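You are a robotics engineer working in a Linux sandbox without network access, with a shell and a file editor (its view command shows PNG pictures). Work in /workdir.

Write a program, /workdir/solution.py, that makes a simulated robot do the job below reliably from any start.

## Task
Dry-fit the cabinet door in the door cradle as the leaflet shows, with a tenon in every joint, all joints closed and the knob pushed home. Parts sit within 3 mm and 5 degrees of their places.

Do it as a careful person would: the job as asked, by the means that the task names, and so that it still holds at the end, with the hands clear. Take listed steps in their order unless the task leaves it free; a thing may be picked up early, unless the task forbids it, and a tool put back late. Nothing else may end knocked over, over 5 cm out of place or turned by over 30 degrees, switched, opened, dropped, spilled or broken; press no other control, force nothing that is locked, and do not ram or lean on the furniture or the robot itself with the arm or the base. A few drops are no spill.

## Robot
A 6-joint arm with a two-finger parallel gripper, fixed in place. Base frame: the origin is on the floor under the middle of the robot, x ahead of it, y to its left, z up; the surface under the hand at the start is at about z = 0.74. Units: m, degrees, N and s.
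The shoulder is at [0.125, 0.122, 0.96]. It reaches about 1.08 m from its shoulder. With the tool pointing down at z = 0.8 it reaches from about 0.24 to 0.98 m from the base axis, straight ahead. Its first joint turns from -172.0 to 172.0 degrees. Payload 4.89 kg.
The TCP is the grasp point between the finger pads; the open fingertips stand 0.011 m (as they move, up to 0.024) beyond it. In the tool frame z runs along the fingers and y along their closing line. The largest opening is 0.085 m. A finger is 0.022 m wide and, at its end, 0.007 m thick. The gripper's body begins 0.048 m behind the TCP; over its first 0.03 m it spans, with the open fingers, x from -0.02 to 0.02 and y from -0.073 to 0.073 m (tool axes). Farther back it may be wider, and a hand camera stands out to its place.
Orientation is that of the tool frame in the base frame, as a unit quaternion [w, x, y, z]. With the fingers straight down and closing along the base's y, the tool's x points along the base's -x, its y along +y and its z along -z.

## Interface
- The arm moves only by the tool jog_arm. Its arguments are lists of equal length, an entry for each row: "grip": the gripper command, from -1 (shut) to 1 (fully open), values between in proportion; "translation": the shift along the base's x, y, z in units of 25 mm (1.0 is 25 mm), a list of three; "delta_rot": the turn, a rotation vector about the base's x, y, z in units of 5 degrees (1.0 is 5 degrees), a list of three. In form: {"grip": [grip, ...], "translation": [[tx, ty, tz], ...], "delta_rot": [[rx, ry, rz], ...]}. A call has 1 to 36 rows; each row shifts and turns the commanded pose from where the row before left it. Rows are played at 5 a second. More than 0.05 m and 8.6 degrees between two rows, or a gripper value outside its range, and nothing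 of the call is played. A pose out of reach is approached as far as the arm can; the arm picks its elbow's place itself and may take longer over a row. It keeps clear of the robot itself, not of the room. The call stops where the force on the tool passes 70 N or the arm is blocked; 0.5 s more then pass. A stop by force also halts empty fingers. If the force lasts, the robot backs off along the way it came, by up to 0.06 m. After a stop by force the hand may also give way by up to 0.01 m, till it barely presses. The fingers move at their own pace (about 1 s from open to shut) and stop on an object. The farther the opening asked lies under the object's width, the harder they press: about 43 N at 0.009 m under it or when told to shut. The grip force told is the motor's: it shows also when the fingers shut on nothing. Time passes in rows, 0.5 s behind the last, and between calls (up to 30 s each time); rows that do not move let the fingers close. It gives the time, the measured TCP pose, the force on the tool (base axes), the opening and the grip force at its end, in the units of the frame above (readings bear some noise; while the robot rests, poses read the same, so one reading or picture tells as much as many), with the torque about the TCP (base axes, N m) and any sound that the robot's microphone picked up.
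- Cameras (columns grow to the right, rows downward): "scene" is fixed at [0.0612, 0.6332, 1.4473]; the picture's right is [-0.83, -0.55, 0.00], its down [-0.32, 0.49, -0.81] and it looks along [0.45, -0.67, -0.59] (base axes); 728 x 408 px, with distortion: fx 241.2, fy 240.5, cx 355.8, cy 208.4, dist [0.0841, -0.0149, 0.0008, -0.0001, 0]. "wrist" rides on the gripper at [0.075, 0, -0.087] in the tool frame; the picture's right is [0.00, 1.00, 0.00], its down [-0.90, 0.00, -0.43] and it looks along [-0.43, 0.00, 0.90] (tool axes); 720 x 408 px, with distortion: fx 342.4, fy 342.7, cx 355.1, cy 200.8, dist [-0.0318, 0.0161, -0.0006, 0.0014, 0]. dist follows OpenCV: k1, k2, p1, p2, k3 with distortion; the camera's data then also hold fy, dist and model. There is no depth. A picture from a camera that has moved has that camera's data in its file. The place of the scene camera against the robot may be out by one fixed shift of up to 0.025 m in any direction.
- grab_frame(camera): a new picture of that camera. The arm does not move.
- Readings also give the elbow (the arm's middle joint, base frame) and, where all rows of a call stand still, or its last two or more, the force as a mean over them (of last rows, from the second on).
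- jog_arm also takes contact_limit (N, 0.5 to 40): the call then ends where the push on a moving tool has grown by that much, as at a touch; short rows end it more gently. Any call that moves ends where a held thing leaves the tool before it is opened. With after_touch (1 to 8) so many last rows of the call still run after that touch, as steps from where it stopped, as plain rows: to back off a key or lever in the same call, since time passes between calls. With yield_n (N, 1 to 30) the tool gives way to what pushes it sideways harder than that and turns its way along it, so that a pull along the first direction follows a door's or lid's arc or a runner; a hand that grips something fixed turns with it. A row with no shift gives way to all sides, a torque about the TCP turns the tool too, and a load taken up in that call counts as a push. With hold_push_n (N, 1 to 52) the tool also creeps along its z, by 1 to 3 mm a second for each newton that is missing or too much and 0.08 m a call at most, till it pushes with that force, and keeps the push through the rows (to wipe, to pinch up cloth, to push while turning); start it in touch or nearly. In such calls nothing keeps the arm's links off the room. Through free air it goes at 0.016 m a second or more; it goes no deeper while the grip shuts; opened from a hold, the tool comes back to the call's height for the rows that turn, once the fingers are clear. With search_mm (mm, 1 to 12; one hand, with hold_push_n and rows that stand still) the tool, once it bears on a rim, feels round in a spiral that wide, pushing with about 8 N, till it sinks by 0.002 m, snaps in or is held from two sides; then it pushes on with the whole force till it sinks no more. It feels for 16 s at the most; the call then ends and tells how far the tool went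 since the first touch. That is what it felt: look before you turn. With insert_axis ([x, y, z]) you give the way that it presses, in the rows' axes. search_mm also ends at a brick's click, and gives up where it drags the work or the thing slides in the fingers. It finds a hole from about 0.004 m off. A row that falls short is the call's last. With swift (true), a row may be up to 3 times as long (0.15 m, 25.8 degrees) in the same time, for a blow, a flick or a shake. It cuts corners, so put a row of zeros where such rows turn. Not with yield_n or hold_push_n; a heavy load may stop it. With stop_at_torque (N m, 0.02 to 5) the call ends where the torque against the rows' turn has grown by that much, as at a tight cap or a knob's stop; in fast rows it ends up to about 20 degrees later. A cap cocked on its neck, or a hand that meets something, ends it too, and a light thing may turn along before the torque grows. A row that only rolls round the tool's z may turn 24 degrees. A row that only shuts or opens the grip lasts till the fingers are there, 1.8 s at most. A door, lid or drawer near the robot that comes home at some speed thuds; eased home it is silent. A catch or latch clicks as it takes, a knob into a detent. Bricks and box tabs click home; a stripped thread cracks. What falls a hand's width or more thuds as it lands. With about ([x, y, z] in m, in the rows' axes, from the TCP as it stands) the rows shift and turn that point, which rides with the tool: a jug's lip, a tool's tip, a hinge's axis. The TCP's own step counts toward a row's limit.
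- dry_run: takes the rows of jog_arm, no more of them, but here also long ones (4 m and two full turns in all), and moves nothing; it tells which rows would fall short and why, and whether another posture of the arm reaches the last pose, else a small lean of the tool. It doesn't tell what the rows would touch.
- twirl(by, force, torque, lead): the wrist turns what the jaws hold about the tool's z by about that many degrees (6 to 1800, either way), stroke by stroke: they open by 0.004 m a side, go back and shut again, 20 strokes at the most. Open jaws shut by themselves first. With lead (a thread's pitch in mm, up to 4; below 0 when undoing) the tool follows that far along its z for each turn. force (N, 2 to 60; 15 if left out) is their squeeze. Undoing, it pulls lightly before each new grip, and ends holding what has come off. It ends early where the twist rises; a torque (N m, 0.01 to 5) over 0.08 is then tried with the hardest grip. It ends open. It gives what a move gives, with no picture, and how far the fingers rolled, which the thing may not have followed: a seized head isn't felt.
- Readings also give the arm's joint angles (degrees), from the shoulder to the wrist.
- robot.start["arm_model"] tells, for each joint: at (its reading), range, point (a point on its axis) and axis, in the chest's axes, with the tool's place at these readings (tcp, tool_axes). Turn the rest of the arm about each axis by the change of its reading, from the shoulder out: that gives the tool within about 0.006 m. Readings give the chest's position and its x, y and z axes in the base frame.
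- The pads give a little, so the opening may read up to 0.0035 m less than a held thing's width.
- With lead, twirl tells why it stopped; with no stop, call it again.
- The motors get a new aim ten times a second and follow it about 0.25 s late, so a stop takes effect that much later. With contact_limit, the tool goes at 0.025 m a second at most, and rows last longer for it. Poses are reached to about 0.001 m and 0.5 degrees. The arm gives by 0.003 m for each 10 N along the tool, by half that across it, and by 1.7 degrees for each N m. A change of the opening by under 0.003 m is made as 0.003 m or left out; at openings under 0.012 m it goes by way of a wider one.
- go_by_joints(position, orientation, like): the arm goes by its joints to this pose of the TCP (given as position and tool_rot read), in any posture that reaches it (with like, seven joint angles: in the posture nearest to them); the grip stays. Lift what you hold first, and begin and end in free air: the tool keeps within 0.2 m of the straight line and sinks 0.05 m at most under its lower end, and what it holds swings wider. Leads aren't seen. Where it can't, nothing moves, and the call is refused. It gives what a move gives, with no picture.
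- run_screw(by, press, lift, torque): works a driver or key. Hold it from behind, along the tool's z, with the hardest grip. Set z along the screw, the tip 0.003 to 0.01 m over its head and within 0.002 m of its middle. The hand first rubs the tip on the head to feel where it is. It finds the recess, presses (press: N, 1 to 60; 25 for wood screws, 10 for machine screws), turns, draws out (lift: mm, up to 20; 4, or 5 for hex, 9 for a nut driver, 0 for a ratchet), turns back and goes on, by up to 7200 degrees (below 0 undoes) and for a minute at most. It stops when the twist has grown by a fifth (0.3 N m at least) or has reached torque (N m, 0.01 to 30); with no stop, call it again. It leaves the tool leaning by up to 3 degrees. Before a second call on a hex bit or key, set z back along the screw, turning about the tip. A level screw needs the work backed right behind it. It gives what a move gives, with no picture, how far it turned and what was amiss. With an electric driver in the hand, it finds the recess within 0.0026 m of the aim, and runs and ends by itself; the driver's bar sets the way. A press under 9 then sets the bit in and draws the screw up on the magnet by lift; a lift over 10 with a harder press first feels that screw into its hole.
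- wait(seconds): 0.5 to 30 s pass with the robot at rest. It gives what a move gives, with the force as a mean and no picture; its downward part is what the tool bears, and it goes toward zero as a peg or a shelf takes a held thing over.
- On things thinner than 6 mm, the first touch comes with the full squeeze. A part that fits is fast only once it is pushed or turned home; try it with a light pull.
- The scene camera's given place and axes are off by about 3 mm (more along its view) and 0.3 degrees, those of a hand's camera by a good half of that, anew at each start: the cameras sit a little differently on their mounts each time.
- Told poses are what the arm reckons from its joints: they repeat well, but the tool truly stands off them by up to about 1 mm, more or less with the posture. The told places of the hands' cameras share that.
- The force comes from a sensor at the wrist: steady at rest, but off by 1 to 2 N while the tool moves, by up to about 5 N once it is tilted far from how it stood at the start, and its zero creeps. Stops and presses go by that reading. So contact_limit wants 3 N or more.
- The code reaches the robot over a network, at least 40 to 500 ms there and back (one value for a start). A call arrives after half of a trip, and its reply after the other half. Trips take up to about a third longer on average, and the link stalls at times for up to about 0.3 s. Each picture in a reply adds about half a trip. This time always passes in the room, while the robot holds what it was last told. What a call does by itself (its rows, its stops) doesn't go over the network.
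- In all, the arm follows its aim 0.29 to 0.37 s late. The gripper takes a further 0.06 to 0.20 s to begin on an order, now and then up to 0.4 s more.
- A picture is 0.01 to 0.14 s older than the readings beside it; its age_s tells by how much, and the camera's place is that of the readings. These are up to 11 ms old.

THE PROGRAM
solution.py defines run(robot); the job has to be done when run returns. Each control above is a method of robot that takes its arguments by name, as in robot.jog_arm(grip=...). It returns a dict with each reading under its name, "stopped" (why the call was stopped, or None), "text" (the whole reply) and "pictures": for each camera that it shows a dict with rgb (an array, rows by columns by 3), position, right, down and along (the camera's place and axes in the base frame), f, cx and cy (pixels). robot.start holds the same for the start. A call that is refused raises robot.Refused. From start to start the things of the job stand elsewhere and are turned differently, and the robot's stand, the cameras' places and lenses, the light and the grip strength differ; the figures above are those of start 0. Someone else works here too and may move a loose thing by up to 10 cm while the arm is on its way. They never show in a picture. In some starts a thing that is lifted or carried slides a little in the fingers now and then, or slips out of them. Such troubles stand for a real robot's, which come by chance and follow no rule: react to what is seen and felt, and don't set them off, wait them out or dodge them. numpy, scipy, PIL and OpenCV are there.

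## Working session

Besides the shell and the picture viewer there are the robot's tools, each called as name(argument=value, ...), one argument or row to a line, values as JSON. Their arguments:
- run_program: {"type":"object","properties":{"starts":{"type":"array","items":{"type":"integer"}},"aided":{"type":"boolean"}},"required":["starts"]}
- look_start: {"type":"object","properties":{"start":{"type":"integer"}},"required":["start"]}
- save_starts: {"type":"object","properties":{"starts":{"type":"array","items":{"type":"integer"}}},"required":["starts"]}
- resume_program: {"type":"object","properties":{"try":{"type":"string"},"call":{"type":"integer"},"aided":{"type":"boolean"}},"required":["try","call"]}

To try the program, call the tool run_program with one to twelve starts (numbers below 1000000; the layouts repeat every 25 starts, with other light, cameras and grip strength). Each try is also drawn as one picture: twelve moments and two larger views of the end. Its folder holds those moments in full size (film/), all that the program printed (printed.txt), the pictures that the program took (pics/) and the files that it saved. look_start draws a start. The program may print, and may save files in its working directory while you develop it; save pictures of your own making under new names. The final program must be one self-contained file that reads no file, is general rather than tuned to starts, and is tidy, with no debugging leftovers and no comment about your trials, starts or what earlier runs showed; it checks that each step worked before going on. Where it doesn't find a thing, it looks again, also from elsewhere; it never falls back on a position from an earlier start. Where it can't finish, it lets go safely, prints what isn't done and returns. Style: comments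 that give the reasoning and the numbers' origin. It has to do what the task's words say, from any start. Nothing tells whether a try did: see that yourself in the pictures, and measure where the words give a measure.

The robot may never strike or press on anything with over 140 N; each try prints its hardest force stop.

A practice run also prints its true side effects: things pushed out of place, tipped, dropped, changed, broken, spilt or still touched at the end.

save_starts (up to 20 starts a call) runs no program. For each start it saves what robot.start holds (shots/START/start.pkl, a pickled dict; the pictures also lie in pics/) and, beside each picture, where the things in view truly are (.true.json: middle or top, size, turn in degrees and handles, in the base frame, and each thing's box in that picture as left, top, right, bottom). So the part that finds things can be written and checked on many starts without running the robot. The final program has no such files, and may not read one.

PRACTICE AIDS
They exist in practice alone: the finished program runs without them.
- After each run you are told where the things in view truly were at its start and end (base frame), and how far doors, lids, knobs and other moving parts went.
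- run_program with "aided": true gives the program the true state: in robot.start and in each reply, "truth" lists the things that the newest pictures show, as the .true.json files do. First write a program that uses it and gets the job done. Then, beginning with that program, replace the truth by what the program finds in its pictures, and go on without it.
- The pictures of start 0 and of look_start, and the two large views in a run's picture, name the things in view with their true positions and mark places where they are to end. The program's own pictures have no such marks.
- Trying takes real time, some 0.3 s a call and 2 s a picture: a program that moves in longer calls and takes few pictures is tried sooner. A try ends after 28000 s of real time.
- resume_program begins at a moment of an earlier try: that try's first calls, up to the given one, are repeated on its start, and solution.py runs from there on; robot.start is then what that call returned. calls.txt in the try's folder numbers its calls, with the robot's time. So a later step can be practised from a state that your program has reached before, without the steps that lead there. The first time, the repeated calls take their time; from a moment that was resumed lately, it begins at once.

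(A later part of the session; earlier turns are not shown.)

```bash
cd /workdir; cat src/c_vision.py src/d_search.py
```

```text
# ---------------------------------------------------------------------------------------------
# Seeing: fitting a shape's edges to the wrist camera's pictures
# ---------------------------------------------------------------------------------------------

class Lens:
    """The wrist camera's optics, and its mount, which differs a little from the told one."""

    def __init__(self, picture):
        self.focal = np.array([picture["f"], picture["fy"]])
        self.centre = np.array([picture["cx"], picture["cy"]])
        self.distortion = picture["dist"]
        self.size = np.array(picture["rgb"].shape[1::-1])
        self.mount = CAMERA

    def project(self, points):
        """Pixels of points in the camera's frame; those far out of view land far outside."""
        x, y = np.clip(points[:, :2] / np.maximum(points[:, 2:], 1e-3), -2, 2).T
        k1, k2, p1, p2, k3 = self.distortion
        r2 = x * x + y * y
        radial = 1 + r2 * (k1 + r2 * (k2 + r2 * k3))
        return self.centre + self.focal * np.c_[
            x * radial + 2 * p1 * x * y + p2 * (r2 + 2 * x * x),
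            y * radial + 2 * p2 * x * y + p1 * (r2 + 2 * y * y)]

    def shows(self, pixels, border=4):
        return ((pixels > border) & (pixels < self.size - 1 - border)).all(1)


def outline(thing, project):
    """Samples (point, direction) along the silhouette of a thing's rounded bodies."""
    clouds = [apply(thing.pose, body) for body in thing.shape.bodies]
    pixels = [project(cloud).astype(np.float32) for cloud in clouds]
    hulls = [cv2.convexHull(p, returnPoints=False)[:, 0] for p in pixels]
    result = []
    for k, (cloud, hull) in enumerate(zip(clouds, hulls)):
        ring = np.r_[hull, hull[0]]
        run = np.r_[0, np.cumsum(norm(np.diff(pixels[k][ring], axis=0), axis=1))]
        marks = np.arange(1, run[-1] - 1, max(2.5, run[-1] / 70))
        before, points, after = (
            np.array([np.interp(marks + d, run, c) for c in cloud[ring].T]).T for d in (-1, 0, 1))
        others = [p[h] for i, (p, h) in enumerate(zip(pixels, hulls)) if i != k]
        free = [all(cv2.pointPolygonTest(other, tuple(pixel), True) < -1 for other in others)
                for pixel in project(points)]
        result.append(np.c_[points, unit(after - before)][np.array(free, bool)])
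    return result


class View:
    """One picture of the wrist camera, with the tool's pose and the fingers that are in it."""

    def __init__(self, lens, picture, position, opening):
        self.lens = lens
        # The camera's axes are told with more digits than the tool's own orientation.
        axes = np.array([picture["right"], picture["down"], picture["along"]]).T
        self.tool = shift(*position)
        self.tool[:3, :3] = Rotation.from_matrix(axes).as_matrix() @ CAMERA[:3, :3].T
        self.fingers = self.tool @ grown(finger_boxes(opening), 1.0)
        self.held, self.held_boxes = None, boxes_of([])
        self.image = cv2.GaussianBlur(picture["rgb"].astype(np.float32), (0, 0), 0.7)
        # An edge is as sure as it stands out from the grain, which the median slope measures.
        self.grain = max(1.0, np.median(norm(self.image[:, 1:] - self.image[:, :-1], axis=2)))

    @property
    def camera(self):
        return self.tool @ self.lens.mount

    def project(self, points):
        return self.lens.project(apply(inv(self.camera), points))

    def sample(self, pixels):
        pixels = pixels.astype(np.float32)
        return cv2.remap(self.image, pixels[..., 0], pixels[..., 1], cv2.INTER_CUBIC,
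                         borderMode=cv2.BORDER_REPLICATE)

    def unmasked(self):
        """1 where the picture shows the room, 0 where it shows the fingers."""
        mask = np.ones(self.image.shape[:2], np.uint8)
        for finger in self.fingers:
            cv2.fillConvexPoly(mask, cv2.convexHull(self.project(corners(finger)).astype(np.int32)), 0)
        return cv2.erode(mask, np.ones((9, 9)), borderValue=0)

    def sees(self, points, obstacles):
        blockers = np.concatenate([self.fingers, obstacles])
        return self.lens.shows(self.project(points)) & ~hidden(points, self.camera[:3, 3], blockers)

    def edges(self, thing, things):
        """The samples (point, direction) of a thing's edges that this picture can show."""
        edges = moved_edges(thing.pose, thing.shape.edges)
        to_eye = unit(self.camera[:3, 3] - edges[:, :3])
        facing = np.maximum((edges[:, 6:9] * to_eye).sum(1), (edges[:, 9:] * to_eye).sum(1))
        edges = np.vstack([edges[facing > 0.12, :6], *outline(thing, self.project)])
        # Shrunk a little, the boxes do not hide the edges that lie in their own faces.
        solids = boxes_of(things, [thing, self.held])
        solids = grown(np.concatenate([solids, boxes_of([] if thing.shape.bodies else [thing])]), -0.3)
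        if thing is not self.held:
            solids = np.concatenate([solids, self.held_boxes])
        return edges[self.sees(edges[:, :3], solids)]


class Tracks:
    """For each edge sample in a view: the picture's slope along a short track across the edge,
    and how far along that track (px) a step of the thing or of the camera's mount moves it."""

    STEP = 0.5

    def __init__(self, view, thing, things, reach):
        edges = view.edges(thing, things)
        self.count = len(edges)
        if self.count == 0:
            return
        into = inv(view.camera)
        self.points, local = edges[:, :3], apply(into, edges[:, :3])
        self.pixels = view.lens.project(local)
        along = unit(view.project(self.points + 0.1 * edges[:, 3:]) - self.pixels)
        self.across = along[:, ::-1] * (-1, 1)
        pull = np.c_[self.across, -(self.across * local[:, :2]).sum(1) / local[:, 2]]
        pull *= view.lens.focal[0] / local[:, 2:]
        force = pull @ into[:3, :3]
        self.by_thing = np.c_[force, np.radians(np.cross(self.points - thing.place, force))]
        self.by_mount = -np.c_[pull, np.radians(np.cross(local, pull))]

        spots = np.arange(-reach - 1, reach + 1.1, self.STEP)
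        tracks = self.pixels[:, None] + spots[:, None] * self.across[:, None]
        colours = np.mean([view.sample(tracks + d * along[:, None]) for d in (-1, 0, 1)], axis=0)
        self.spots = spots[1:-1]
        self.slope = norm(colours[:, 2:] - colours[:, :-2], axis=2) / view.grain
        self.ridges = np.zeros_like(self.slope)
        middle = self.slope[:, 1:-1]
        self.ridges[:, 1:-1] = middle * (middle >= self.slope[:, 2:]) * (middle > self.slope[:, :-2])

    def nearest(self, reach):
        """Where the likeliest edge lies on each track (px), and how sure it is (0 to 1)."""
        sure = sureness(self.ridges)
        best = (sure * np.exp(-0.5 * (self.spots / (0.6 * reach)) ** 2)).argmax(1)
        best, rows = np.clip(best, 1, len(self.spots) - 2), np.arange(self.count)
        a, b, c = (self.slope[rows, best + d] for d in (-1, 0, 1))
        offsets = self.spots[best] + self.STEP * (a - c) / (2 * np.minimum(a - 2 * b + c, -1e-6))
        return np.clip(offsets, -reach - 1, reach + 1), sure[rows, best]


def sureness(slope):
    """Half sure at three times the grain; beyond that a stronger edge counts little more."""
    return slope ** 2 / (slope ** 2 + 9)


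def tracks_of(thing, views, things, reach):
    return [t for t in (Tracks(view, thing, things, reach) for view in views) if t.count]


def support(thing, views, things):
    """For each edge sample in view: how well the picture bears it out (0 to 1), and the
    direction in which it pins the thing down."""
    rows = [np.empty((0, 4))]
    for tracks in tracks_of(thing, views, things, 2):
        offsets, sure = tracks.nearest(2)
        rows.append(np.c_[sure * np.exp(-0.5 * (offsets / 0.8) ** 2), unit(tracks.by_thing[:, :3])])
    rows = np.vstack(rows)
    return rows[:, 0], rows[:, 1:]


def agreement(thing, views, things):
    """The share of a thing's edges in view that the pictures bear out."""
    scores, _ = support(thing, views, things)
    return scores.sum() / max(len(scores), 12)


def weakest_agreement(thing, views, things):
    """The same for the level direction that is borne out least: a model that has slid along
    some long edge still agrees well on the whole, but not here."""
    scores, directions = support(thing, views, things)
    level = directions[:, :2]
    shares = np.linalg.solve(level.T @ level + np.eye(2), level.T @ (scores[:, None] * level))
    return np.linalg.eigvals(shares).real.min()


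def evidence(thing, views, things):
    """A sum for telling like shapes apart: edges that show add to it, missing ones take away."""
    return (support(thing, views, things)[0] - 0.35).sum()


def freedom(frame, shifts, turns, about=None):
    """How a pose is expected to stray: the columns are one standard deviation along and about
    each axis of `frame`.  The turns are about the point `about`, given from the pose's origin."""
    axes = frame[:3, :3]
    result = np.zeros((6, 6))
    result[:3, :3], result[3:, 3:] = axes * shifts, axes * turns
    if about is not None:
        result[:3, 3:] = np.cross(about, np.radians(result[3:, 3:].T)).T
    return result


def on_level(shifts, heading_spread, rise=0.0):
    """The spread of a thing that rests on a level top, whose height is known to `rise`."""
    return freedom(UPRIGHT, (shifts, shifts, rise), (0, 0, heading_spread))


def resting_spread(thing, shifts):
    """The spread of a thing at rest that is known to about `shifts` mm; one that rests on a level
    top keeps its tilt and nearly its height."""
    angle = np.degrees(shifts / max(60, thing.shape.half.max()))
    if abs(thing.pose[2, :3]).max() > np.cos(np.radians(1.5)):
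        return on_level(shifts, angle, 0.3)
    return freedom(UPRIGHT, [shifts] * 3, [angle] * 3)


def snap(thing, views, things, spread):
    """Move a thing to the best of many trial poses; this tells close parallel edges apart."""
    reach = 30
    all_tracks = tracks_of(thing, views, things, reach)
    if not all_tracks:
        return
    moves = np.vstack([t.by_thing for t in all_tracks]) @ spread
    ridges = sureness(np.vstack([t.ridges for t in all_tracks])).astype(np.float32)
    spots, rows = all_tracks[0].spots, np.arange(len(moves))[:, None]
    random = np.random.default_rng(0)
    best = np.zeros((6, 1))
    for scatter, blur in ((1.2, 2.5), (0.4, 1.5), (0.15, 0.8)):
        bell = np.exp(-0.5 * ((spots[:, None] - spots) / blur) ** 2).astype(np.float32)
        support = np.max([np.roll(ridges, d, axis=1) * bell[0, abs(d)]
                          for d in range(-int(5 * blur), int(5 * blur) + 1)], axis=0)
        support[:, [0, -1]] = 0
        trials = np.c_[best, np.repeat(best, 1200 // best.shape[1], axis=1)]
        trials[:, best.shape[1]:] += scatter * random.normal(size=(6, 1200))
        columns = np.rint((moves @ trials - spots[0]) / Tracks.STEP).astype(int)
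        scores = support[rows, np.clip(columns, 0, len(spots) - 1)].mean(0)
        best = trials[:, np.argsort(0.004 * (trials ** 2).sum(0) - scores)[:12]]
    thing.pose = nudged(thing.pose, spread @ best[:, 0])


def adjust(spreads, views, things, reaches, strayed=(), mount_spread=np.zeros((6, 6))):
    """Robust least squares for the poses of the things in `spreads` and for the camera's mount.
    `strayed` tells, in standard deviations, how far they have come from what was expected."""
    lens, size = views[0].lens, 6 * len(spreads) + 6
    strayed = np.pad(strayed, (0, size - len(strayed)))
    for reach in reaches:
        moves, found = [], []
        for k, (thing, spread) in enumerate(spreads.items()):
            for tracks in tracks_of(thing, views, things, reach):
                moves.append(np.c_[np.pad(tracks.by_thing @ spread, ((0, 0), (6 * k, size - 12 - 6 * k))),
                                   tracks.by_mount @ mount_spread])
                found.append(tracks.nearest(reach))
        if not moves:
            return
        moves, (offsets, sure), step = np.vstack(moves), np.hstack(found), np.zeros(size)
        for _ in range(8):
            # Neighbouring samples share their errors, so each counts as good to only 0.7 px.
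            weights = sure / (1 + ((offsets - moves @ step) / (reach / 4)) ** 2) / 0.7 ** 2
            step = np.linalg.solve(moves.T @ (weights[:, None] * moves) + np.eye(size),
                                   moves.T @ (weights * offsets) - strayed)
        strayed = strayed + step
        for (thing, spread), own in zip(spreads.items(), step.reshape(-1, 6)):
            thing.pose = nudged(thing.pose, spread @ own)
        lens.mount = lens.mount @ nudged(np.eye(4), mount_spread @ step[-6:])


def fit(thing, views, things, spread, search=True):
    """Fit a thing's pose to the views; tell how well it then agrees with them."""
    start = thing.pose
    if search:
        snap(thing, views, things, spread)
    moved = np.r_[thing.place - start[:3, 3], rotation_between(start, thing.pose)]
    adjust({thing: spread}, views, things, (3, 2, 2), np.linalg.pinv(spread) @ moved)
    return agreement(thing, views, things)


def calibrate(targets, views, things):
    """Fit the camera's mount, which is told to about 2 mm and 0.2 degrees, along with things
    that stand on the table and show in many views."""
    adjust({target: on_level(2, 0.5) for target in targets}, views, things, (6, 4, 3, 2, 2),
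           mount_spread=np.diag([2, 2, 2, 0.25, 0.25, 0.25]))


# ---------------------------------------------------------------------------------------------
# Finding: where on the bench a shape's top outline shows in several pictures at once
# ---------------------------------------------------------------------------------------------

CELL = 2.0
BENCH_X = np.arange(340.0, 1140.0, CELL)
BENCH_Y = np.arange(-740.0, 540.0, CELL)


# The attitudes in which a part can rest on a level top, in groups: upright first, and each group
# at most a quarter turn of the hand from an earlier one.  The knob lies on its head's rim and peg.
ON_END, ON_FACE, UPSIDE_DOWN = [turn(y=90), turn(y=-90)], [turn(x=90), turn(x=-90)], [turn(x=180)]
ATTITUDES = {PLAIN_STILE: [[UPRIGHT], ON_END, ON_FACE + UPSIDE_DOWN],
             BORED_STILE: [[UPRIGHT], ON_END, ON_FACE + UPSIDE_DOWN],
             END_RAIL: [[UPRIGHT] + UPSIDE_DOWN, ON_END + ON_FACE],
             TWIN_RAIL: [[UPRIGHT] + UPSIDE_DOWN, ON_END + ON_FACE],
             TENON: [[UPRIGHT] + UPSIDE_DOWN, ON_FACE],
             PANEL: [ON_FACE],
             KNOB: [[turn(y=72), UPRIGHT], UPSIDE_DOWN]}


def resting(shape, attitude, floor=TABLE):
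    """The pose of a shape that rests in this attitude over the base frame's origin."""
    surface = np.vstack(shape.bodies) if shape.bodies else corners(shape.boxes)
    return shift(z=floor - apply(attitude, surface)[:, 2].min()) @ attitude


class Survey:
    """A set of views in which things are searched for."""

    def __init__(self, views):
        self.views = views
        self.spectra = {}

    def spectrum(self, height):
        """The views' edges laid onto the level plane at this height, as a Fourier transform.

        An edge is a complex number of twice its angle.  Edges that truly lie at this height fall
        on the same cell from every view and add up; all others smear out.
        """
        if height not in self.spectra:
            grid = np.stack(np.meshgrid(BENCH_X, BENCH_Y, [height], indexing="ij"), -1)[:, :, 0]
            total, count = np.zeros(grid.shape[:2], np.complex64), np.zeros(grid.shape[:2])
            for view in self.views:
                pixels = view.project(grid.reshape(-1, 3)).reshape(*grid.shape[:2], 2)
                plan = cv2.GaussianBlur(view.sample(pixels), (0, 0), 0.7)
                slope = np.gradient(plan, axis=0) + 1j * np.gradient(plan, axis=1)
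                field = (slope ** 2).sum(2) / view.grain ** 2
                shown = cv2.remap(view.unmasked(), pixels.astype(np.float32), None, cv2.INTER_NEAREST)
                total += shown * field / (abs(field) + 16)
                count += shown
            self.spectra[height] = fft.fft2((total / np.maximum(count, 1.5)).astype(np.complex64))
        return self.spectra[height]

    def candidates(self, shape, rest, number):
        """The poses, best first, at which the shape's level outline matches the laid-out edges."""
        edges = moved_edges(rest, shape.edges)[:, :6]
        if shape.bodies:
            edges = np.vstack(outline(Thing(shape, rest), lambda points: points[:, :2]))
        else:
            edges = edges[edges[:, 2] > edges[:, 2].max() - 0.1]
        spectrum = self.spectrum(round(edges[:, 2].mean()))
        points, normals = edges[:, :2] @ (1, 1j), edges[:, 3:5] @ (1j, -1)
        best = np.full(spectrum.shape, -1.0)
        headings = np.zeros(spectrum.shape)
        # From one heading to the next the outline's far end moves by two cells.  Only the stand
        # looks much different after half a turn.
        for angle in np.arange(0, np.pi * (1 + (shape is STAND)), 2 * CELL / abs(points).max()):
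            cells = points * np.exp(1j * angle) / CELL
            pattern = np.zeros(spectrum.shape, np.complex64)
            np.add.at(pattern, (np.rint(cells.real).astype(int), np.rint(cells.imag).astype(int)),
                      (normals * np.exp(1j * angle)) ** 2)
            match = fft.ifft2(spectrum * fft.fft2(pattern).conj()).real / len(points)
            headings[match > best] = np.degrees(angle)
            best = np.maximum(best, match)
        i, j = np.nonzero(best == cv2.dilate(best, np.ones((9, 9))))
        order = np.argsort(-best[i, j])[:number]
        return [(best[i, j], shift(BENCH_X[i], BENCH_Y[j]) @ turn(z=headings[i, j]) @ rest)
                for i, j in zip(i[order], j[order])]

    def leaflet(self):
        """The leaflet is found as the sheet that is white inside its edges and not outside."""
        u, v = np.meshgrid(np.linspace(-225, 225, 16), np.linspace(-163.5, 163.5, 12))
        inside = ((abs(u) < 210) & (abs(v) < 148.5)).ravel()
        marks = apply(SHEET, np.c_[u.ravel(), v.ravel(), 0 * u.ravel()])
        # In its least channel paper is the brightest thing in view; table and oak stay under 80 %.
        least = [view.image.min(2) * view.unmasked() for view in self.views]
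        paper = np.percentile(least, 99.7)
        whites = [np.clip((image / paper - 0.74) / 0.12, 0, 1).astype(np.float32) for image in least]

        def match(trials):
            flat = (marks[:, :2] @ (1, 1j)) * np.exp(1j * np.radians(trials[:, 2:]))
            points = np.stack([flat.real + trials[:, :1], flat.imag + trials[:, 1:2],
                               0 * flat.real + marks[:, 2] + TABLE], -1).reshape(-1, 3)
            white = 0
            for view, mask in zip(self.views, whites):
                pixels = view.project(points).astype(np.float32).reshape(len(trials), -1, 2)
                white = white + cv2.remap(mask, pixels, None, cv2.INTER_LINEAR)
            return white[:, inside].sum(1) - 3 * white[:, ~inside].sum(1)

        random = np.random.default_rng(0)
        trials = random.uniform((750, -450, -115), (1150, 300, -65), (1500, 3))
        for scatter in (25, 12, 6, 3):
            best = trials[np.argsort(-match(trials))[:10]]
            steps = random.normal(size=(400, 3)) * (scatter, scatter, scatter / 5)
            trials = np.vstack([best, np.repeat(best, 40, axis=0) + steps])
        x, y, angle = trials[match(trials).argmax()]
        return Thing(LEAFLET, shift(x, y, TABLE) @ turn(z=angle))
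```

```bash
cd /workdir; cat src/e_arm.py src/f_hand.py
```

```text
# ---------------------------------------------------------------------------------------------
# The arm: its reach, its paths and the calls that move it
# ---------------------------------------------------------------------------------------------

# From robot.start["arm_model"].
SHOULDER = np.array([60.0, 0.0, 960.0])
UPPER_ARM, FOREARM, WRIST_OFFSET, WRIST_LINK, WRIST_TO_TCP = 425.0, 392.0, 134.0, 100.0, 242.0
FULL_STRETCH = UPPER_ARM + FOREARM - 3
WIDEST = 85.0


class Posture:
    """How the arm stands for a pose of the tool, with the elbow up as it is at the start."""

    def __init__(self, tool):
        pointing = tool[:3, 2]
        self.wrist = tool[:3, 3] - WRIST_TO_TCP * pointing
        x, y, _ = self.wrist - SHOULDER
        swing = np.arctan2(y, x) - np.arcsin(WRIST_OFFSET / max(np.hypot(x, y), WRIST_OFFSET))
        self.across = np.array([-np.sin(swing), np.cos(swing), 0])
        self.link = unit(np.cross(pointing, self.across))
        self.forearm_end = self.wrist - WRIST_LINK * self.link - WRIST_OFFSET * self.across
        self.stretch = norm(self.forearm_end - SHOULDER)
        self.roll = np.degrees(np.arctan2(self.link @ tool[:3, 1], -self.link @ tool[:3, 0]))

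        out = np.cross(self.across, Z)
        chord = unit(self.forearm_end - SHOULDER)
        along = min(UPPER_ARM, (self.stretch + (UPPER_ARM ** 2 - FOREARM ** 2) / self.stretch) / 2)
        self.elbow = (SHOULDER + along * chord
                      + np.sqrt(UPPER_ARM ** 2 - along ** 2) * np.cross(chord, self.across))
        forearm = self.forearm_end - self.elbow
        bend = np.degrees(np.arctan2(forearm @ out, forearm[2]) % (2 * np.pi)
                          - np.arctan2(self.link @ out, self.link[2])) + 90
        # The joints' ranges with some room to spare; near the last limit two axes fall in line.
        self.possible = (250 < self.stretch < FULL_STRETCH and abs(self.roll) < 168
                         and 0 < bend % 360 < 245 and abs(pointing @ self.across) < 0.88)
        # Near a limit there is no room left for corrections.
        self.strain = (max(0, self.stretch - 790, 310 - self.stretch) / 12 + max(0, abs(self.roll) - 156) / 2
                       + 20 * max(0, abs(pointing @ self.across) - 0.7) + 20 * (self.stretch > FULL_STRETCH - 3))

    def boxes(self):
        """The forearm and the three wrist housings, all about 85 mm thick."""
        knuckle = self.forearm_end + WRIST_OFFSET * self.across
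        pointing = np.cross(self.across, self.link)
        return np.array([rod(self.elbow, self.forearm_end, self.across, 50, 45, 40),
                         rod(self.forearm_end, knuckle, self.link, 42, 42, 55),
                         rod(knuckle, self.wrist, pointing, 48, 48, 50)])


def within_reach(tool):
    """The pose drawn in towards the base till the arm has 5 mm of its length to spare."""
    while (excess := Posture(tool).stretch + 5 - FULL_STRETCH) > 0:
        inward = unit((SHOULDER - tool[:3, 3]) * (1, 1, 0))
        tool = shift(*inward * (excess + 0.5)) @ tool
    return tool


def sweep(start, goal):
    """Poses, a row apart, from start to goal; the last joint turns straight to its new angle,
    so it stays in its range even where that is the long way round."""
    rolls = Posture(start).roll, Posture(goal).roll
    angle = max(norm(rotation_between(start, goal)), abs(rolls[1] - rolls[0]))
    rows = int(max(norm(goal[:3, 3] - start[:3, 3]) / 32, angle / 5.5)) + 1
    poses = []
    for share in np.arange(1, rows) / rows:
        blend = start + share * (goal - start)
        pointing = unit(blend[:3, 2])
        side = unit(np.cross(pointing, (1, 0.5, 0.6)))
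        pose = shift(*blend[:3, 3])
        pose[:3, :3] = np.c_[side, np.cross(pointing, side), pointing]
        pose = within_reach(pose)
        poses.append(pose @ turn(z=rolls[0] + share * (rolls[1] - rolls[0]) - Posture(pose).roll))
    return poses + [goal]


class Slipped(Failed):
    """The held part has left the fingers."""


class Arm:
    """The robot's controls, in mm and degrees."""

    def __init__(self, robot):
        self.robot = robot
        self.reading = robot.start
        self.lens = Lens(robot.start["pictures"]["wrist"])
        self.asked = WIDEST  # the opening last asked for
        self.holding = None  # the opening at which the fingers stopped on a part

    @property
    def tool(self):
        w, x, y, z = self.reading["tool_rot"]
        pose = shift(*1000 * np.array(self.reading["position"]))
        pose[:3, :3] = Rotation.from_quat([x, y, z, w]).as_matrix()
        return pose

    @property
    def opening(self):
        return 1000 * self.reading["grip_width"]

    @property
    def force(self):
        """The force on the tool (N); after still rows it is their mean."""
        return np.array(self.reading.get("mean force", self.reading["wrist_force"]))

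    def play(self, steps, **options):
        """Play rows of (shift, turn); tell whether all of them were played."""
        steps = np.array(steps, float)
        for rows in np.array_split(steps, len(steps) // 37 + 1):
            self.reading = self.robot.jog_arm(
                grip=[2 * self.asked / WIDEST - 1] * len(rows), translation=(rows[:, :3] / 25).tolist(),
                delta_rot=(rows[:, 3:] / 5).tolist(), **options)
            if self.holding is not None and self.opening < self.holding - 3.5:
                self.holding = None
                raise Slipped("the part left the fingers")
            if self.reading["stopped"] or "out of reach" in self.reading["text"]:
                return False
        return True

    def follow(self, poses, **options):
        steps = [np.r_[b[:3, 3] - a[:3, 3], rotation_between(a, b)]
                 for a, b in zip([self.tool, *poses], poses)]
        return self.play(steps, **options)

    def move_by(self, offset, pace=20.0, rest=0, **options):
        """Shift the tool in rows of at most `pace` mm, then stand still for `rest` rows."""
        rows = int(norm(offset) / pace) + 1
        return self.play([np.r_[offset, 0, 0, 0] / rows] * rows + [np.zeros(6)] * rest, **options)

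    def grip(self, opening):
        """Open or shut the fingers, and wait till they stand."""
        if opening > 0:
            self.holding = None
        self.asked = opening
        for _ in range(4):
            before = self.opening
            self.play([np.zeros(6)])
            if abs(self.opening - opening) < 2 or abs(self.opening - before) < 0.3:
                break

    def look(self):
        self.play([np.zeros(6)])  # the arm comes to rest, and the reading is as new as the picture
        picture = self.robot.grab_frame(camera="wrist")["pictures"]["wrist"]
        return View(self.lens, picture, self.tool[:3, 3], self.opening)


# ---------------------------------------------------------------------------------------------
# Handling: getting about without touching, and taking, carrying and letting go of parts
# ---------------------------------------------------------------------------------------------

TABLE_TOP = box(300, 1400, -900, 900, TABLE - 40, TABLE)
OVER_LOOSE_PARTS = TABLE + 155  # a panel in the stand, the tallest of them, ends 132 mm up
ROOMY = 25.0                    # the gap kept on the way, where there is that much room
SEEN = 0.42                     # a thing that is there agrees by 0.55 to 0.9, others by under 0.35


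class Lost(Failed):
    """A part is not where it was last seen."""

    def __init__(self, part):
        super().__init__(f"the {part.shape.name} is not where it was seen")
        self.part = part


class Grasp:
    """A way to hold a part: the tool's pose in the part's frame, and the width between the pads."""

    def __init__(self, tool, width, pads, back, cost, for_fitting):
        self.tool, self.width, self.cost = tool, width, cost
        self.pads = pads                # the middle of their hold, in the tool frame
        self.back = shift(z=-back)      # the step along its axis that takes the tool clear of the part
        self.for_fitting = for_fitting  # whether the part can go into the door held like this
        self.opening = min(WIDEST, width + 20)  # with which the fingers come and go

    def boxes(self):
        """The open hand, and the pads as they stand when shut, which is a little farther out."""
        return np.concatenate([hand_boxes(self.opening), finger_boxes(self.width)[[0, 5]]])


def knob_grasps():
    """By the rim of its head, leaning to the camera's side so that the peg stays in view."""
    tip = fingertip(27.6)
    return [Grasp(turned @ shift(z=12.8) @ turn(y=-pitch) @ DOWN @ shift(z=past - tip), 27.6,
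                  (tip - past) * Z, past + 18, (8 - past) / 3 + (pitch < 30), pitch < 75)
            for pitch in range(20, 181, 10) for past in (8, 5) for turned in KNOB.symmetries]


@functools.cache
def grasps(shape):
    """The ways to hold a part.  The pads lie flat on two faces and come over a third, the top;
    the tool may lean about their closing line.  `bite` is how far under the top they reach."""
    if shape is KNOB:
        return knob_grasps()
    options = []
    for closing, top in itertools.product((X, -X, Y, -Y, Z, -Z), repeat=2):
        frame = np.eye(4)
        frame[:3, :3] = np.c_[np.cross(closing, top), closing, top]
        length, width, height = 2 * abs(frame[:3, :3].T @ shape.half)
        if closing @ top or width > WIDEST - 12:
            continue
        # The whole pad is to bear where it can; a tenon stands out of its joint by only 19.5 mm.
        full = min(height - 1, 17 if shape is TENON else 36 if height < 50 else 45)
        offsets = (35, 70) if length > 200 else (length / 2 - 12,) if length > 36 else ()
        cells = np.mgrid[-10.5:11, 0:1, -35.5:0].reshape(3, -1).T + fingertip(width) * Z
        for bite, pitch in itertools.product((full, 0.7 * full, 0.45 * full), np.arange(-52.5, 53, 7.5)):
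            leaning = turn(y=pitch) @ DOWN
            pad = apply(leaning, cells)
            rise = height / 2 - bite + 0.5 - pad[:, 2].min()
            under = pad[:, 2] + rise < height / 2
            for offset in (0, *offsets, *np.negative(offsets)):
                aside = offset - pad[under, 0].mean()
                touching = under & (abs(pad[:, 0] + aside) < length / 2)
                if touching.sum() > 45:  # square mm
                    cost = abs(offset) / 25 + 300 / touching.sum() + 2 * (1 - bite / full) + 2 * (closing[1] == 0)
                    options.append(Grasp(frame @ shift(aside, 0, rise) @ leaning, width, cells[touching].mean(0),
                                         bite / np.cos(np.radians(pitch)) + 6, cost, closing[1] and top[2]))
    return options


class Hand:
    """The arm among the things: it knows where they are and what it holds."""

    def __init__(self, robot):
        self.arm = Arm(robot)
        self.things = []
        self.room = np.array([TABLE_TOP])  # and the wall, once the cradle shows where that is
        self.held = None
        self.grasp = None
        self.in_tool = None  # the held part's pose in the tool frame
        self.source = None   # its pose where it was taken

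    # ----- Getting about

    def obstacles(self, without=()):
        return np.concatenate([self.room, boxes_of(self.things, [self.held, *without])])

    def load(self):
        """The boxes that move with the tool."""
        boxes = hand_boxes(round(max(self.arm.opening, self.arm.asked)))
        return np.concatenate([boxes, self.in_tool @ self.held.shape.boxes]) if self.held else boxes

    @staticmethod
    def gap(tools, load, obstacles):
        """The least gap over these poses of the tool; -inf if the arm cannot take one of them."""
        postures = [Posture(tool) for tool in tools]
        if not all(posture.possible for posture in postures):
            return -np.inf
        boxes = [tool @ load for tool in tools] + [posture.boxes() for posture in postures]
        return clearance(np.concatenate(boxes), obstacles)

    def routes(self, start, goal, load):
        """Lists of corners from start to goal, the lowest first.  Long ways lead over the height
        of all loose parts, since one of them may have been moved since it was seen."""
        if norm(goal[:2, 3] - start[:2, 3]) < 130 and norm(rotation_between(start, goal)) < 25:
            yield [goal]
        hang = max(end[2, 3] - corners(end @ load)[:, 2].min() for end in (start, goal))
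        for height in OVER_LOOSE_PARTS + hang + np.arange(0, 240, 30):
            over = [within_reach(shift(z=max(0, height - end[2, 3])) @ end) for end in (start, goal)]
            yield [*over, goal]
            inner = [shift(*unit((SHOULDER - end[:3, 3]) * (1, 1, 0)) * 90) @ end for end in over]
            yield [over[0], *inner, over[1], goal]

    def travel(self, goal):
        """Go to a pose of the tool by the first route that is no tighter than its own two ends."""
        start, load, obstacles = self.arm.tool, self.load(), self.obstacles()
        at_start, at_goal = (max(0, self.gap([end], load, obstacles)) for end in (start, goal))
        best, best_lack = None, np.inf
        for route in self.routes(start, goal, load):
            legs = [sweep(a, b) for a, b in zip([start, *route], route)
                    if norm(a[:3, 3] - b[:3, 3]) + norm(rotation_between(a, b)) > 0.01]
            path = [start, *itertools.chain(*legs)]
            path = [between(a, b, share) for a, b in zip(path, path[1:]) for share in (0.5, 1)]
            lack = 0
            for tool in path:
                # Away from either end the gap must open up.
                wanted = min(ROOMY, *(gap - 1 + norm(tool[:3, 3] - end[:3, 3]) / 8
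                                      for gap, end in ((at_start, start), (at_goal, goal))))
                gap = self.gap([tool], load, obstacles)
                lack = max(lack, np.inf if gap < min(wanted, 3) else wanted - gap)
                if lack >= best_lack:
                    break
            if lack < best_lack:
                best, best_lack = legs, lack
            if best_lack == 0:
                break
        if best is None:
            raise Failed("there is no clear way for the arm")
        for leg in best:
            if not self.arm.follow(leg):
                raise Failed(f"the arm was stopped on its way ({self.arm.reading['stopped']})")

    def settle(self, goal, points, tolerance):
        """Correct the tool till these points (tool frame) are where the goal pose has them.

        The arm lands some 0.4 mm off, differently for every aim; so it takes part of the error
        at a time, and stops at the first landing that is good enough.
        """
        self.arm.follow([goal])
        for attempt in range(7):
            errors = apply(goal, points) - apply(self.arm.tool, points)
            if norm(errors * (1, 1, 0.5), axis=1).max() < tolerance * (1 + attempt / 6):
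                break
            twist = rotation_between(self.arm.tool, goal)
            twist *= 0.7 * (norm(twist) > 0.12)  # less than that is the reading's rounding
            lever = apply(self.arm.tool, points).mean(0) - self.arm.tool[:3, 3]
            self.arm.play([np.r_[0.7 * errors.mean(0) - np.cross(np.radians(twist), lever), twist]])

    # ----- Looking

    def look(self):
        view = self.arm.look()
        if self.held:
            self.held.pose = view.tool @ self.in_tool
            view.held, view.held_boxes = self.held, grown(self.held.boxes, 1)
        return view

    @staticmethod
    def viewpoint(spot, attitude, height, aside=0.0):
        """The tool, turned as `attitude`, with its camera `height` over a spot and as nearly above
        it as the upper, finger-free half of the picture allows."""
        lean = np.degrees(np.arctan2(attitude[2, 0], -attitude[2, 2]))
        angle = np.radians(np.clip(lean + 4, 7, 26))
        ray = attitude[:3, :3] @ (-np.sin(angle), 0, np.cos(angle))
        tool = attitude.copy()
        tool[:3, 3] = spot + ray * height / ray[2] + attitude[:3, :3] @ (aside * Y - CAMERA[:3, 3])
        return within_reach(tool)

    def look_at(self, spots, attitude, height, asides=(-35, 35)):
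        """Views of each spot from two sides, each from as low as leaves the hand in free air."""
        views = []
        for spot in spots:
            asides = asides[::-1]
            for aside in asides:
                for rise in range(0, 180, 20):
                    tool = self.viewpoint(spot, attitude, height + rise, aside)
                    if self.gap([tool], self.load(), self.obstacles()) > 14:
                        self.travel(tool)
                        views.append(self.look())
                        break
        if not views:
            raise Failed("there is no room to look")
        return views

    def look_at_part(self, part, attitude, height):
        """Views of a part's top; a stile tells where it is lengthwise only at its ends."""
        rise = min(corners(part.boxes)[:, 2].max() - part.place[2], 62)
        ends = (-135, 135) if part.shape.half[0] > 100 else (0,)
        return self.look_at([apply(part.pose, x * X) + rise * Z for x in ends], attitude, height)

    # ----- Taking and letting go

    def rate(self, grasp, pose, approach, obstacles):
        """The cost of holding a part at this pose, which it comes to or leaves by `approach`."""
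        tool = pose @ grasp.tool
        tools = [tool, tool @ grasp.back, shift(*approach) @ tool]
        gap = self.gap(tools, grasp.boxes, obstacles)
        if gap < 0.7:
            return np.inf
        return max(0, 12 - gap) / 2.5 + 4 * abs(tool[2, 1]) + max(Posture(tool).strain for tool in tools)

    def plan(self, part, goals, approach, for_fitting):
        """The cheapest (cost, grasp, goal) to take a part and to bring it to one of the goal poses."""
        obstacles = self.obstacles([part])
        options = [grasp for grasp in grasps(part.shape) if grasp.for_fitting or not for_fitting]
        pointing = np.array([grasp.tool[:3, 2] for grasp in options])
        leans = np.degrees(np.arccos(np.clip(-pointing @ np.array([part.pose, *goals])[:, 2, :3].T, -1, 1)))
        leaning = np.where(leans < 68, (leans / 35) ** 2, np.inf)
        least = np.array([[grasp.cost] for grasp in options]) + leaning[:, :1] + leaning[:, 1:]
        best, taking = (np.inf, None, None), {}
        for i, j in zip(*np.unravel_index(least.argsort(axis=None), least.shape)):
            if least[i, j] >= best[0]:
                break
            grasp, goal = options[i], goals[j]
            if i not in taking:
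                free = clearance(grasp.tool @ hand_boxes(grasp.opening), part.shape.boxes) > 3
                taking[i] = self.rate(grasp, part.pose, 20 * Z, obstacles) if free else np.inf
            if least[i, j] + taking[i] < best[0]:
                swing = abs(Posture(goal @ grasp.tool).roll - Posture(part.pose @ grasp.tool).roll)
                cost = least[i, j] + taking[i] + self.rate(grasp, goal, approach, obstacles) + swing / 200
                if cost < best[0]:
                    best = cost, grasp, goal
        return best

    def take(self, part, grasp):
        """Look at the part once more from close by, take it and lift it clear."""
        arm = self.arm
        arm.grip(grasp.opening)
        views = self.look_at_part(part, part.pose @ grasp.tool, 150)
        fit(part, views, self.things, resting_spread(part, 2))
        if weakest_agreement(part, views, self.things) < SEEN - 0.05:
            raise Lost(part)
        self.travel(within_reach(part.pose @ grasp.tool @ grasp.back @ shift(z=-10)))
        views.append(self.look())
        fit(part, views, self.things, resting_spread(part, 0.4), search=False)
        if agreement(part, views[-1:], self.things) < SEEN - 0.1:
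            raise Lost(part)

        tool = part.pose @ grasp.tool
        self.settle(tool @ grasp.back, [grasp.pads], 0.6)
        hovering = arm.tool[:3, 3]
        reached = arm.move_by(tool[:3, 3] - hovering, pace=4, contact_limit=6)
        before = arm.tool
        if reached or norm(before[:3, 3] - tool[:3, 3]) < 2:
            arm.grip(0)
        note("grip", arm.opening, grasp.width, before[:3, 3] - tool[:3, 3])
        if abs(arm.opening - grasp.width) > 2.5:
            arm.grip(grasp.opening)
            arm.move_by(hovering - arm.tool[:3, 3])
            raise Lost(part)
        arm.holding = arm.opening

        # The pads bring the part into their middle and square to them; they leave the rest as it was.
        error = inv(before) @ tool
        pitch = rotation_between(UPRIGHT, error)[1]
        self.in_tool = shift(error[0, 3], 0, error[2, 3]) @ turn(y=pitch) @ inv(grasp.tool)
        self.held, self.grasp, self.source = part, grasp, before @ self.in_tool
        others = self.obstacles()
        lift = next((z for z in range(22, 150, 10) if clearance(shift(z=z) @ part.boxes, others) > 1), 22)
        arm.move_by(lift * Z, pace=8)

    def check_hold(self):
        """Measure the part in the fingers, where it may have slid and turned; tell how far it slid."""
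        part, view = self.held, self.look()
        expected, pads = part.pose, apply(view.tool, self.grasp.pads)
        # Held by its ridged narrow sides, a tenon can roll between the pads.
        roll = 8 if part.shape is TENON and self.grasp.width > 20 else 0.2

        def trial(drop, shifts, pitch):
            part.pose = shift(z=-drop) @ expected
            spread = freedom(view.tool, shifts, (roll, pitch, roll), pads - part.place)
            return fit(part, [view], self.things, spread), part.pose

        score, pose = trial(0, (0.5, 0.4, 0.5), 0.3)
        slid = max((trial(drop, (1.5, 0.4, 2), 2.5) for drop in range(-4, 5 - int(self.grasp.back[2, 3]), 4)),
                   key=lambda result: result[0])
        part.pose = slid[1] if slid[0] > max(score + 0.08, SEEN) else pose
        note("hold", score, slid[0], (inv(view.tool) @ part.pose - self.in_tool)[:3, 3], rotation_between(self.in_tool, inv(view.tool) @ part.pose))
        self.in_tool = inv(view.tool) @ part.pose
        return norm(part.place - expected[:3, 3])

    def lower(self, tool):
        """Bring the held part down to this pose of the tool, or back up if it touches on the way."""
        start = self.arm.tool
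        if self.arm.follow([between(start, tool, share) for share in np.linspace(0, 1, 11)[1:]], contact_limit=5):
            return True
        self.arm.move_by((start[2, 3] - self.arm.tool[2, 3]) * Z, pace=8)
        return False

    def feel_down(self, steps, limit):
        """Go down step by step; tell whether the part came to bear with over `limit` N."""
        arm = self.arm
        arm.move_by(0 * Z, rest=5)
        free = arm.force
        for step in steps:
            arm.move_by(-step * Z, pace=2, rest=5)
            note("probe", arm.tool[:3, 3], arm.force - free)
            if (arm.force - free)[2] > limit:
                return True
        return False

    def put_down(self, pose):
        """Set the held part down at this pose, gently enough that it does not turn in the fingers."""
        for _ in range(3):
            self.travel(shift(z=40) @ pose @ inv(self.in_tool))
            self.check_hold()
            if self.lower(shift(z=3) @ pose @ inv(self.in_tool)):
                break
        if not self.feel_down([1.5] + [0.8] * 20, 1.5 + 2 * (self.held.shape.half.max() > 100)):
            raise Failed(f"nothing was felt under the {self.held.shape.name}")
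        self.let_go()

    def let_go(self):
        self.held.pose = self.arm.tool @ self.in_tool
        self.held = None
        self.arm.grip(self.grasp.opening)
        self.arm.move_by(self.arm.tool[:3, :3] @ self.grasp.back[:3, 3], pace=8)
```

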